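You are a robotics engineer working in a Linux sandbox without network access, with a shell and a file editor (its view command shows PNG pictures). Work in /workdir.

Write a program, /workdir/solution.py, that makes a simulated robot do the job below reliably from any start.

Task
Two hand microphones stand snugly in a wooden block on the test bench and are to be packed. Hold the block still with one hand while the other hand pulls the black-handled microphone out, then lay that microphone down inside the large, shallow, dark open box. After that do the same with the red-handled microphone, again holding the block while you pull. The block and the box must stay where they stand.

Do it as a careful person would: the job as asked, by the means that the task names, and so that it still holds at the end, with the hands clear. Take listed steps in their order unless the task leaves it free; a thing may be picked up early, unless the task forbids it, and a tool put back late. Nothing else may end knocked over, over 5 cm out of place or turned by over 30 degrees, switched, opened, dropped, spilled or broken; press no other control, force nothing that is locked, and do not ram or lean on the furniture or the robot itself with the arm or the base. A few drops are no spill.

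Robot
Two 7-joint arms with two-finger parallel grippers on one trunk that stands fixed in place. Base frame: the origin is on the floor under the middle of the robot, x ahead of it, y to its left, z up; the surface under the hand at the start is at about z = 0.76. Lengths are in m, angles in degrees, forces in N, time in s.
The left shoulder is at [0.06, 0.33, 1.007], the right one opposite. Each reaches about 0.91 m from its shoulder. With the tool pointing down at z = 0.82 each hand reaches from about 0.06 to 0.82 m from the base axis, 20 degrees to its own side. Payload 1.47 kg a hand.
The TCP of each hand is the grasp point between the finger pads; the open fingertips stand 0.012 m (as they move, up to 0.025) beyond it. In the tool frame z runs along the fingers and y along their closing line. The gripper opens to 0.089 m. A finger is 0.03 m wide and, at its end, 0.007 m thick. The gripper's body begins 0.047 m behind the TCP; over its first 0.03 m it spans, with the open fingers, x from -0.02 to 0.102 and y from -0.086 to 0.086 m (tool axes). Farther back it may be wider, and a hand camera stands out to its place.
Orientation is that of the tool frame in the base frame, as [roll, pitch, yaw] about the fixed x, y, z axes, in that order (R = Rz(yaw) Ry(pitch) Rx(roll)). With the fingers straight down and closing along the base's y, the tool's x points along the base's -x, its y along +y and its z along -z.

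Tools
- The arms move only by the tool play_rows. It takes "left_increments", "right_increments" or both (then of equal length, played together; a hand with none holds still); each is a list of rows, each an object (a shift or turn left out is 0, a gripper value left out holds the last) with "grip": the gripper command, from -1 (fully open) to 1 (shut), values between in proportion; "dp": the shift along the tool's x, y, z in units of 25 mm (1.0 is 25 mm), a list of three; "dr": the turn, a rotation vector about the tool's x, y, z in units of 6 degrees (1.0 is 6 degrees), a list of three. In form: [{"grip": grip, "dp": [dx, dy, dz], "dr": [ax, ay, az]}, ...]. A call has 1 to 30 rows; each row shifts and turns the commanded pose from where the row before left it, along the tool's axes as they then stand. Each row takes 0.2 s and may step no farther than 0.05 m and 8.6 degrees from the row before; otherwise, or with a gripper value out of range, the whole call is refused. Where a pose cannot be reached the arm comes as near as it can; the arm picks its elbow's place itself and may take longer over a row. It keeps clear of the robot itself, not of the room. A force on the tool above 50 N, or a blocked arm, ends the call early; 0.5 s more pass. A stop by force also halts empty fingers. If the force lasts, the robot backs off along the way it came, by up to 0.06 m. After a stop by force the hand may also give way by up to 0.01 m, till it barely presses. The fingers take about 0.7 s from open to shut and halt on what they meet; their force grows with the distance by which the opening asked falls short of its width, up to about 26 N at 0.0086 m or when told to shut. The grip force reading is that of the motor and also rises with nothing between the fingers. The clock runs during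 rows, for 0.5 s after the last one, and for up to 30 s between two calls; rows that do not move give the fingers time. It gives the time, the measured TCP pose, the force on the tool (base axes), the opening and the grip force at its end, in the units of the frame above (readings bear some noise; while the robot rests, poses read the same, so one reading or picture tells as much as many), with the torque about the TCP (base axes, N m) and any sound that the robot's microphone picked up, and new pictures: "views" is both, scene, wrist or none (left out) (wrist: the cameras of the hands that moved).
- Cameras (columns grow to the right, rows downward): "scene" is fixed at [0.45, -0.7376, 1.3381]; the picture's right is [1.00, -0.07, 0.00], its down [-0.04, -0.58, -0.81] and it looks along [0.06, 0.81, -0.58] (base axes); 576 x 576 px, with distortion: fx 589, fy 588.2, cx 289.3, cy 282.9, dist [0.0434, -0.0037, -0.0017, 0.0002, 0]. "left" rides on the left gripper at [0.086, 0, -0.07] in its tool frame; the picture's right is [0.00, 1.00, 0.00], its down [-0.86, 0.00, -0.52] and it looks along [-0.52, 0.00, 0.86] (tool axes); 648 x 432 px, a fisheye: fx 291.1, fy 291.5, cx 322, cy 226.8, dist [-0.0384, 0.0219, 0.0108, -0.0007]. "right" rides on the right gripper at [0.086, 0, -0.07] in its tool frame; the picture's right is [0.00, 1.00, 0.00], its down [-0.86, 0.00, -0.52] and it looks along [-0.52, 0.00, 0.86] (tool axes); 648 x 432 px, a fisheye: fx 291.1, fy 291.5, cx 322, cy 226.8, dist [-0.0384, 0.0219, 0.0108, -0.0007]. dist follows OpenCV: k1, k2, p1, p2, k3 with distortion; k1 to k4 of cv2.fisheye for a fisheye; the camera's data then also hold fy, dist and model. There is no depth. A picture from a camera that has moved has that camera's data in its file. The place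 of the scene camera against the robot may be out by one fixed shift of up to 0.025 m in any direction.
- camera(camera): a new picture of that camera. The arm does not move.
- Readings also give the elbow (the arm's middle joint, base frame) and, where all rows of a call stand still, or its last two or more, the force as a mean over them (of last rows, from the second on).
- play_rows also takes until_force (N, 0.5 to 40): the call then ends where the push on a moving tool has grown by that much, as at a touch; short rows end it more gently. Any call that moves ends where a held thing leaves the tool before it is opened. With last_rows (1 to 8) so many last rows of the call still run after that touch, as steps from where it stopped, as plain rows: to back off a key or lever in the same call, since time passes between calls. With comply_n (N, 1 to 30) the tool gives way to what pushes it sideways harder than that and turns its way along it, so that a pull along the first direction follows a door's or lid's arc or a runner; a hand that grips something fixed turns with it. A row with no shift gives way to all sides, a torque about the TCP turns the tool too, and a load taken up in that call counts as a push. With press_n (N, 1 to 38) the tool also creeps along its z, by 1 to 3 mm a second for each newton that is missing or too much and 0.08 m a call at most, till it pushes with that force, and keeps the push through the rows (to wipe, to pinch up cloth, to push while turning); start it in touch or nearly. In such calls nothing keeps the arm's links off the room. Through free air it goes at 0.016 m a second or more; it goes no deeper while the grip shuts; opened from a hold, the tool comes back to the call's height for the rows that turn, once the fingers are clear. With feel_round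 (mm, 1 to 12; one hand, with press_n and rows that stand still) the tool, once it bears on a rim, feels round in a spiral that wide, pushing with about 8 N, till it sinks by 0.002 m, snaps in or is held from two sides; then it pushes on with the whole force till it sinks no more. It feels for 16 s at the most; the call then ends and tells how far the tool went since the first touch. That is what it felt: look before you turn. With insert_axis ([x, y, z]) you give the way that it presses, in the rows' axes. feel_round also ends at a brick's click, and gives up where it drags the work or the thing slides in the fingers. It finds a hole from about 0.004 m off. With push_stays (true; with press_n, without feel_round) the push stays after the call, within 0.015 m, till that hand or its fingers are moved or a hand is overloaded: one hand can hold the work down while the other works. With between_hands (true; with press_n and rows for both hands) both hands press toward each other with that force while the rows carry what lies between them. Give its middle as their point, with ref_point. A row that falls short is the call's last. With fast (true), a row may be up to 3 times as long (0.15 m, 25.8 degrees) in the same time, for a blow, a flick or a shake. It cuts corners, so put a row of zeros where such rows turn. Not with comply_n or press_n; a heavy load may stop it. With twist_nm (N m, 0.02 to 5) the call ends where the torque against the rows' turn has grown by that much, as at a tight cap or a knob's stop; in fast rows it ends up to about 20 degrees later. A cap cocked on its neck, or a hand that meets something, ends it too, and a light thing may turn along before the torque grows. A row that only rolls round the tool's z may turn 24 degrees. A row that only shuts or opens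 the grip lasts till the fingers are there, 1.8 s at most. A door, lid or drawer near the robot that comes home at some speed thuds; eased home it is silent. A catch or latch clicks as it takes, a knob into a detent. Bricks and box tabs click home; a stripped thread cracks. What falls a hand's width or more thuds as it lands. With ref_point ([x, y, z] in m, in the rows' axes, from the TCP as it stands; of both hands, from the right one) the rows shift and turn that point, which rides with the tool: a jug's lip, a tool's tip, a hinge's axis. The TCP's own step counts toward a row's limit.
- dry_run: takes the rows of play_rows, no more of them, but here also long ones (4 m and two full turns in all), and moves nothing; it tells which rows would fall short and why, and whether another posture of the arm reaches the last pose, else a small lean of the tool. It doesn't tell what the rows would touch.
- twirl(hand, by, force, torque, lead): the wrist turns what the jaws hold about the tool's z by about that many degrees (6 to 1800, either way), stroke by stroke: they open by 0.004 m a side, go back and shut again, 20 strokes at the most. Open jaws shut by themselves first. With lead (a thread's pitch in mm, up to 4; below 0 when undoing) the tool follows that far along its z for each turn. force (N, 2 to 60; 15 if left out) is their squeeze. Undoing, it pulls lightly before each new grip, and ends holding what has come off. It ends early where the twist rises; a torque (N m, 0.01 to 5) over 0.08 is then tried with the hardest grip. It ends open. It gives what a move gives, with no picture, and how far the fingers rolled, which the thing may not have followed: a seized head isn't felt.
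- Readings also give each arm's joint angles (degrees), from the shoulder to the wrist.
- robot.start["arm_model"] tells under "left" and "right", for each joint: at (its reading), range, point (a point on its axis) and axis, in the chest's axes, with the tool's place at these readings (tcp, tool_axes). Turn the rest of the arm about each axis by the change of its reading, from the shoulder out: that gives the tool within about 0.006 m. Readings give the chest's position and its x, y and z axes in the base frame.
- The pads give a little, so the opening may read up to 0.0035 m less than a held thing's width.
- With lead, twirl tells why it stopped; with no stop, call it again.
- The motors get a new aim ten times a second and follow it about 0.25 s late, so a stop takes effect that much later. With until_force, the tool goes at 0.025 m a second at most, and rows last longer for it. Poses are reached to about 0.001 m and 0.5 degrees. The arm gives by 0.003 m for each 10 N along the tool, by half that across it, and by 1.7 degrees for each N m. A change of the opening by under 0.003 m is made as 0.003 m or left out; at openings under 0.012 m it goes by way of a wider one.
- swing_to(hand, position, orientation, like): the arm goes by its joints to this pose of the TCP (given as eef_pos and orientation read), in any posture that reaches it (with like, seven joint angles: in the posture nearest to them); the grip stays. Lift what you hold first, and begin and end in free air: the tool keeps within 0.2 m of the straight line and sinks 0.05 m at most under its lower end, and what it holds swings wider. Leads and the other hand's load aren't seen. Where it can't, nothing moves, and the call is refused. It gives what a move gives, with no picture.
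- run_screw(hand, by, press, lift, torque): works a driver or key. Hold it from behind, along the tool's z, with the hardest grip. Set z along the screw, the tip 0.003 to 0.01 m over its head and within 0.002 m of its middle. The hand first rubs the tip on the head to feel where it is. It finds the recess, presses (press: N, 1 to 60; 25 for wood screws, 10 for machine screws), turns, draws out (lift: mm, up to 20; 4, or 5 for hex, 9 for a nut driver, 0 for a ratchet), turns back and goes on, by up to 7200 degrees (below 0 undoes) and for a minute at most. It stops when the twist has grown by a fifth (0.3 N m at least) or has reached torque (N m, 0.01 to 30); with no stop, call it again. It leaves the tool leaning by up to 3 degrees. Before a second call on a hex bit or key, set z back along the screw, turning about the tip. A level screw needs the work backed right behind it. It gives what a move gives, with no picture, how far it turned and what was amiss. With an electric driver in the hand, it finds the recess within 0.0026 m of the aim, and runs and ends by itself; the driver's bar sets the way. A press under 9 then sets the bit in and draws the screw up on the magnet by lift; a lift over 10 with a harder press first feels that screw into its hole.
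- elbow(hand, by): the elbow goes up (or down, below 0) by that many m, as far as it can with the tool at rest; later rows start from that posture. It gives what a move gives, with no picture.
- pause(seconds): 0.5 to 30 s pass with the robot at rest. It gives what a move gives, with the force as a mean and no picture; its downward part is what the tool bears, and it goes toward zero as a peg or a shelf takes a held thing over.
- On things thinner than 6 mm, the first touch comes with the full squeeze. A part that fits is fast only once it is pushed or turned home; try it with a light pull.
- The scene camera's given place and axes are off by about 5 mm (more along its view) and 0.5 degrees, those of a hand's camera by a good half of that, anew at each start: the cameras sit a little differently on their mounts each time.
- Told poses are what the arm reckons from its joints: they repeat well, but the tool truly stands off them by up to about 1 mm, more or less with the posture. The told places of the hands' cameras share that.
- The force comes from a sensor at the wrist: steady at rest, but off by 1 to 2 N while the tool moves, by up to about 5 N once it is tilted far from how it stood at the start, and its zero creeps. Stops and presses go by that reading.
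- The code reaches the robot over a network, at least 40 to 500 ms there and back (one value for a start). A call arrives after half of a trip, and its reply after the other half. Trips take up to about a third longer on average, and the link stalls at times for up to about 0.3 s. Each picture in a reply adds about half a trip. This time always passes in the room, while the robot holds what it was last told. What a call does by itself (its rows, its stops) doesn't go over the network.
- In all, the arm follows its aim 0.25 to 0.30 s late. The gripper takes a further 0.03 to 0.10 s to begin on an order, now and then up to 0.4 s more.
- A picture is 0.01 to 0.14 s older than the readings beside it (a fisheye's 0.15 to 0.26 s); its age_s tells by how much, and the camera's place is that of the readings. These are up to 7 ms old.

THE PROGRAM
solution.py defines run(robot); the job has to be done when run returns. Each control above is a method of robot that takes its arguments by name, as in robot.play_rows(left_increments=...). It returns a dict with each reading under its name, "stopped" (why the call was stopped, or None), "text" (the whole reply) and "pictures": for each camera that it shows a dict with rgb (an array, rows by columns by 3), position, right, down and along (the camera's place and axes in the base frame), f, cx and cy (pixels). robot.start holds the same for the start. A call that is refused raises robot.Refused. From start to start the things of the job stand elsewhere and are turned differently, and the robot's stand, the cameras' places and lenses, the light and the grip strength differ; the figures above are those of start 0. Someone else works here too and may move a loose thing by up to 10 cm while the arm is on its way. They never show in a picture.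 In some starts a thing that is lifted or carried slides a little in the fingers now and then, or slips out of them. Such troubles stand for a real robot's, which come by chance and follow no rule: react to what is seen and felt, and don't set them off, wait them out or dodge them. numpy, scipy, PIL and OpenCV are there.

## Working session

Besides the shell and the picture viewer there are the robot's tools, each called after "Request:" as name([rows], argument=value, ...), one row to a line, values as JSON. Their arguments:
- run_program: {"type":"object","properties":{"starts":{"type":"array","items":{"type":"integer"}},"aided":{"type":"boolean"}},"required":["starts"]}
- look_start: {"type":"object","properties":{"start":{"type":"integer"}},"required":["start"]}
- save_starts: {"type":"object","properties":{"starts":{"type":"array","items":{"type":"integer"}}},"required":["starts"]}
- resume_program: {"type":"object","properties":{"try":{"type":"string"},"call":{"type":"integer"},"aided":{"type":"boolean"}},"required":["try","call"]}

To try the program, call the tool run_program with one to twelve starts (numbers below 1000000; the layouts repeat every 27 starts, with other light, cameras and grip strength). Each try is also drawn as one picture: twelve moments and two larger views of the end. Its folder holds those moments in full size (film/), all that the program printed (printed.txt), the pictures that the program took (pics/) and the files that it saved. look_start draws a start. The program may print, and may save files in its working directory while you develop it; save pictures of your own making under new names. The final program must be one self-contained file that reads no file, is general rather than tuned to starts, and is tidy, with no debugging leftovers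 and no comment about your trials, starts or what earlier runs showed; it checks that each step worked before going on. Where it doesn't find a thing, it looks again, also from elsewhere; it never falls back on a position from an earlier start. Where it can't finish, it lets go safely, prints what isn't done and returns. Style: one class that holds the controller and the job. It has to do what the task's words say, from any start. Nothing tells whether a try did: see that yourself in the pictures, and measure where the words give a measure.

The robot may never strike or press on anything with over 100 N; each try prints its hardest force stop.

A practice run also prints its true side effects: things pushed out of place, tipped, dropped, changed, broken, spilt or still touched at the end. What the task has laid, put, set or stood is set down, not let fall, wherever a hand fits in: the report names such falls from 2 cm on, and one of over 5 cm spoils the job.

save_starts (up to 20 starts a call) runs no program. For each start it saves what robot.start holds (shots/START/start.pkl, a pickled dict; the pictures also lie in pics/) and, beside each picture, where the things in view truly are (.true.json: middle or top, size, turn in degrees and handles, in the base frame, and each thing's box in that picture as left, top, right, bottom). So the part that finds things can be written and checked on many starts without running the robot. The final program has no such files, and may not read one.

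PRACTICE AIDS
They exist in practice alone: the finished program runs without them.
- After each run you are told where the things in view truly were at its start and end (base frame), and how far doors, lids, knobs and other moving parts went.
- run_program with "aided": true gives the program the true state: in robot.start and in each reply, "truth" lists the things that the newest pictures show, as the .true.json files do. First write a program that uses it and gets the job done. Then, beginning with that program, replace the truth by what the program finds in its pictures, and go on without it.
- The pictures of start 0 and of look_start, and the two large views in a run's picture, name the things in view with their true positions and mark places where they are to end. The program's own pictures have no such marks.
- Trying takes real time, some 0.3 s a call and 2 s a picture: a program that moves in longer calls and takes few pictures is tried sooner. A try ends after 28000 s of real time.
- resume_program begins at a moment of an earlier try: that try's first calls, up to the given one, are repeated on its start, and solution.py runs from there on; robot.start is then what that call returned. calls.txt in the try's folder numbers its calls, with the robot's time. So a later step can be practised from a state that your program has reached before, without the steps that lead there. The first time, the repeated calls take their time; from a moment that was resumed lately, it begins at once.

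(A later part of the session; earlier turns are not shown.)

View /workdir/view/ends.png

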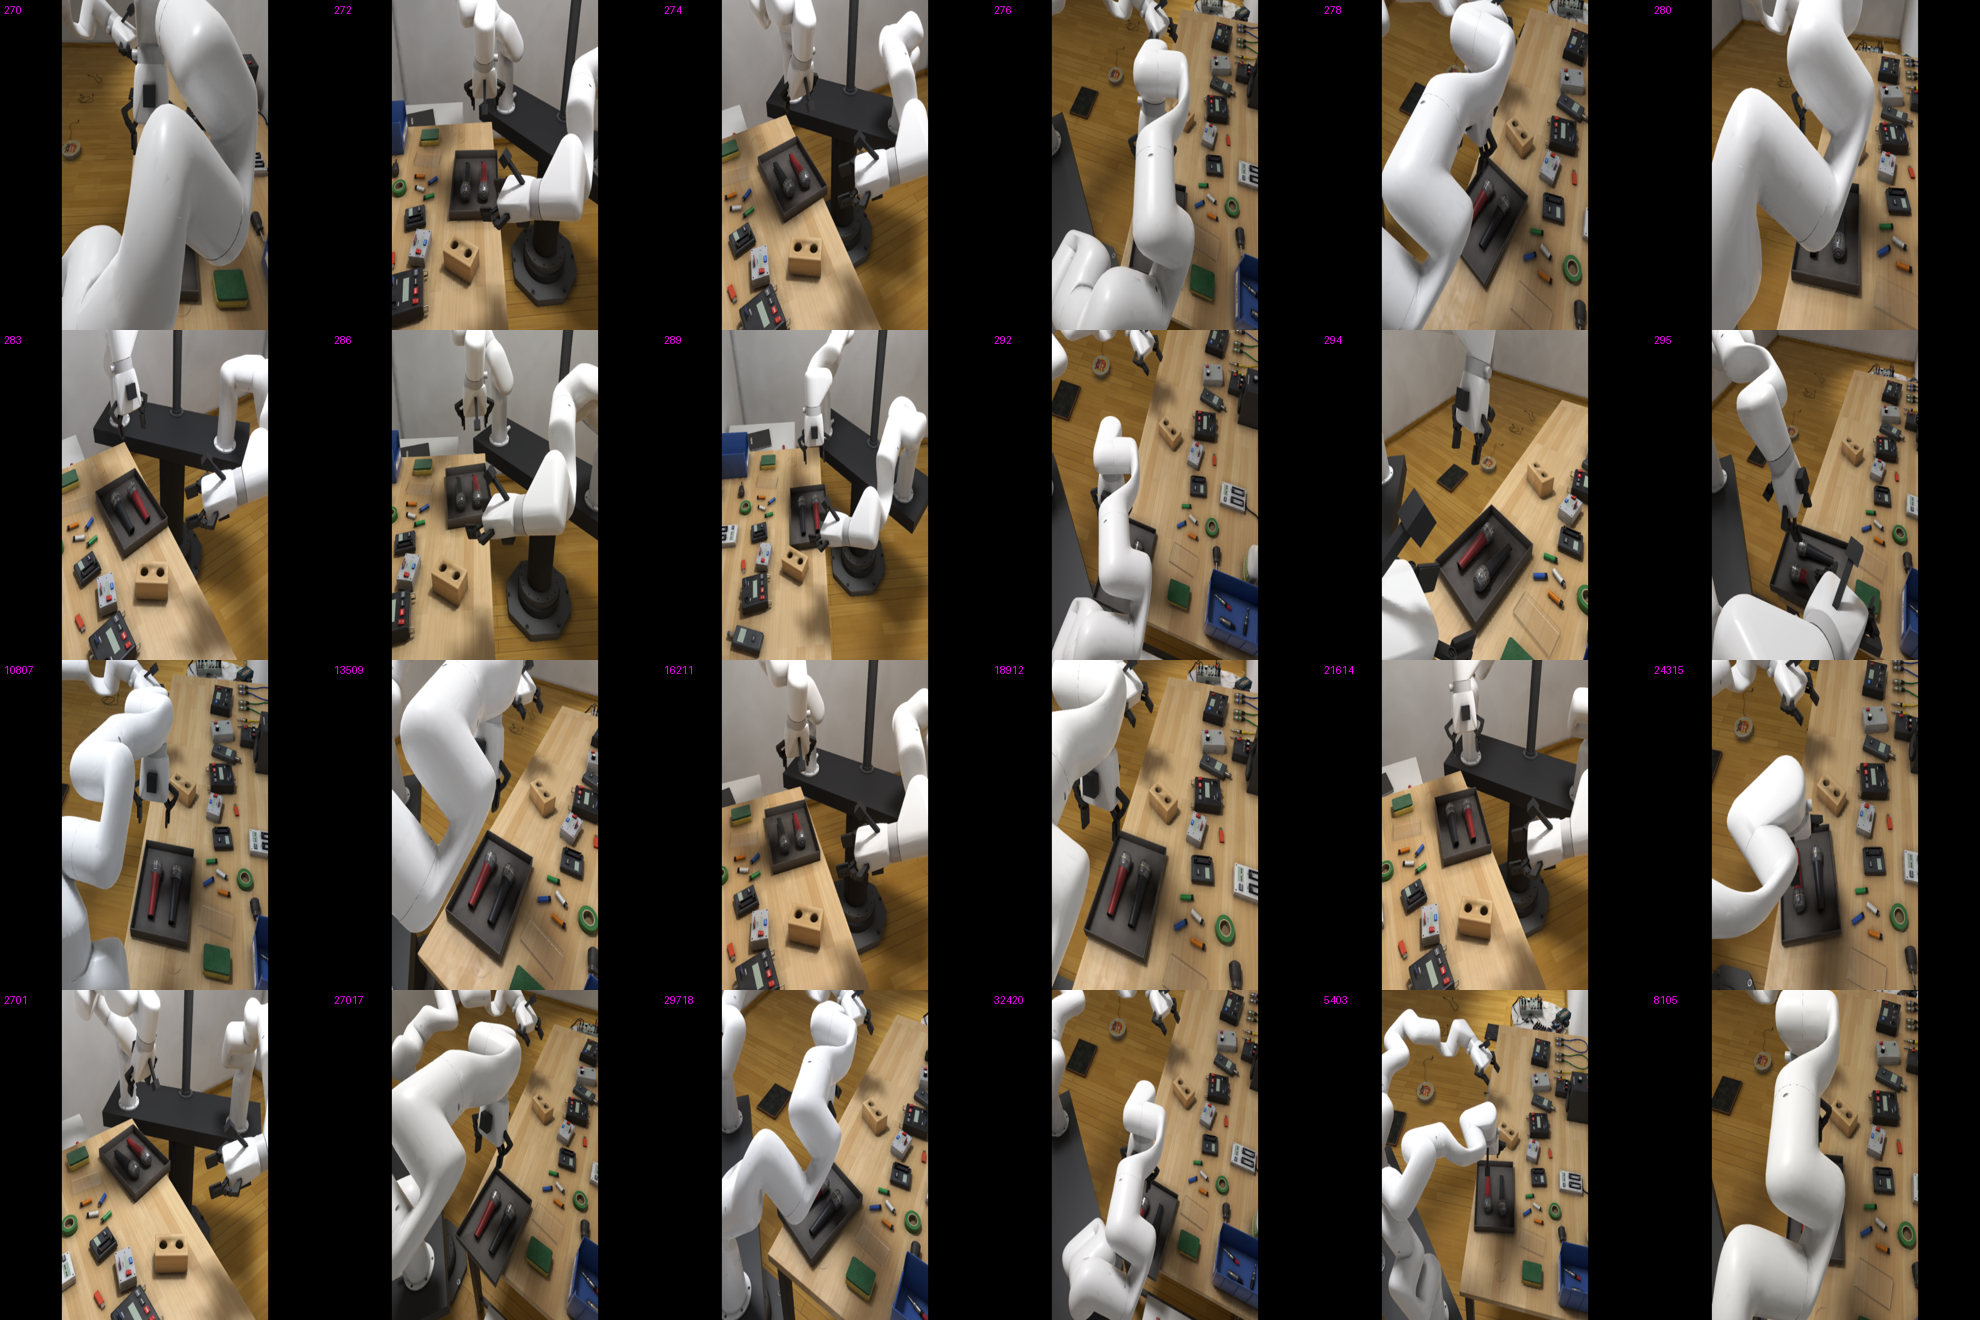

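```bash
cd /workdir && python3 - <<'E'
import glob
from PIL import Image, ImageDraw
st=[270,276,280,292,32420,8105,29718,24315]
S=Image.new('RGB',(4*480,2*320))
for i,s in enumerate(st):
    d=[x for x in glob.glob(f'runs/0*_start{s}') if x[5:8] in('019','020')][0]
    f=sorted(glob.glob(d+'/pics/*right*.png')+glob.glob(d+'/pics/*right*.jpg'))[-1]
    im=Image.open(f).convert('RGB').resize((480,320));ImageDraw.Draw(im).text((4,4),str(s),fill=(255,0,255));S.paste(im,(i%4*480,i//4*320))
S.save('view/ends2.png')
E
```

```text
(no output)
```

View /workdir/view/ends2.png

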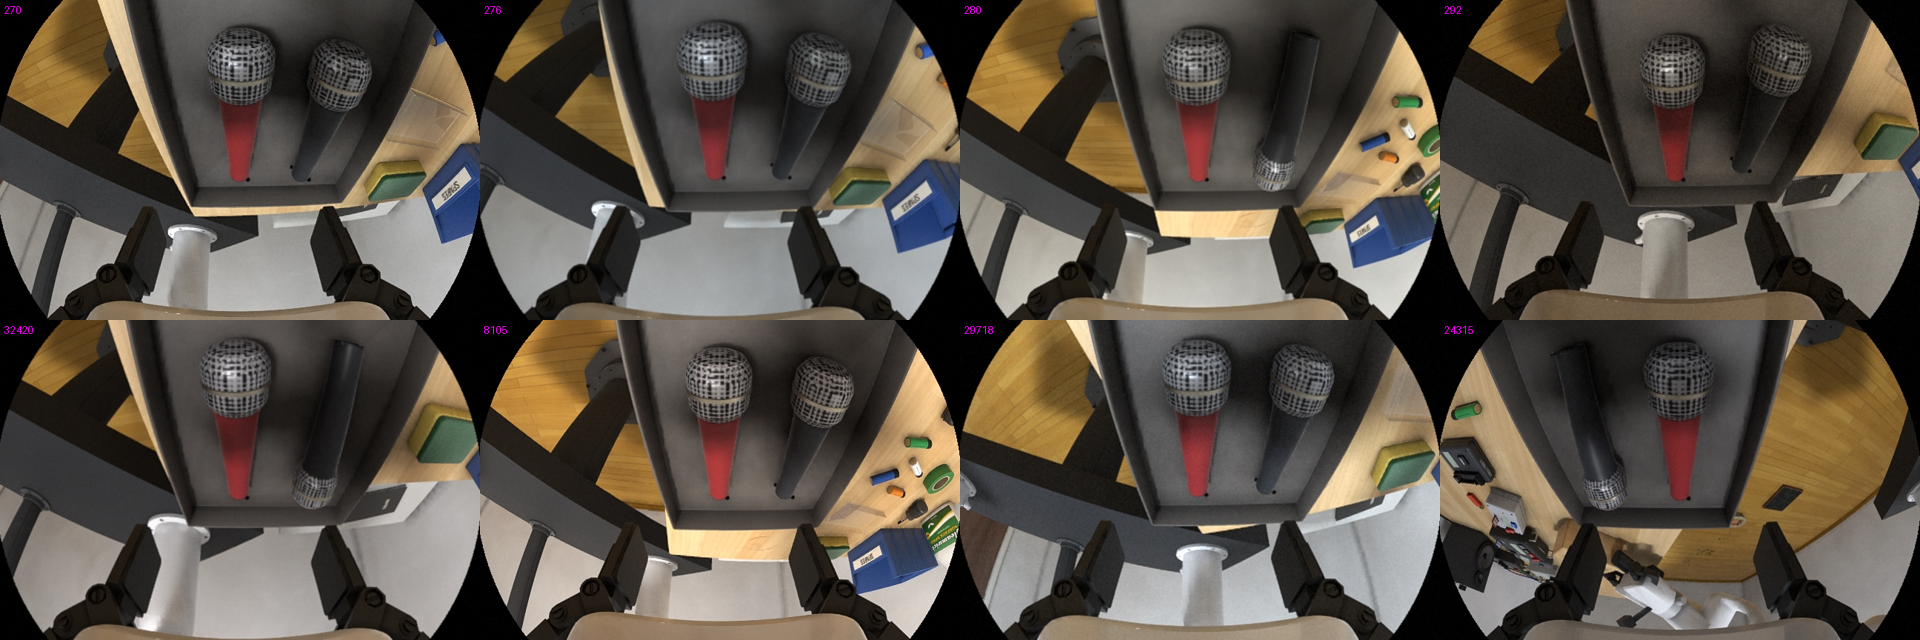

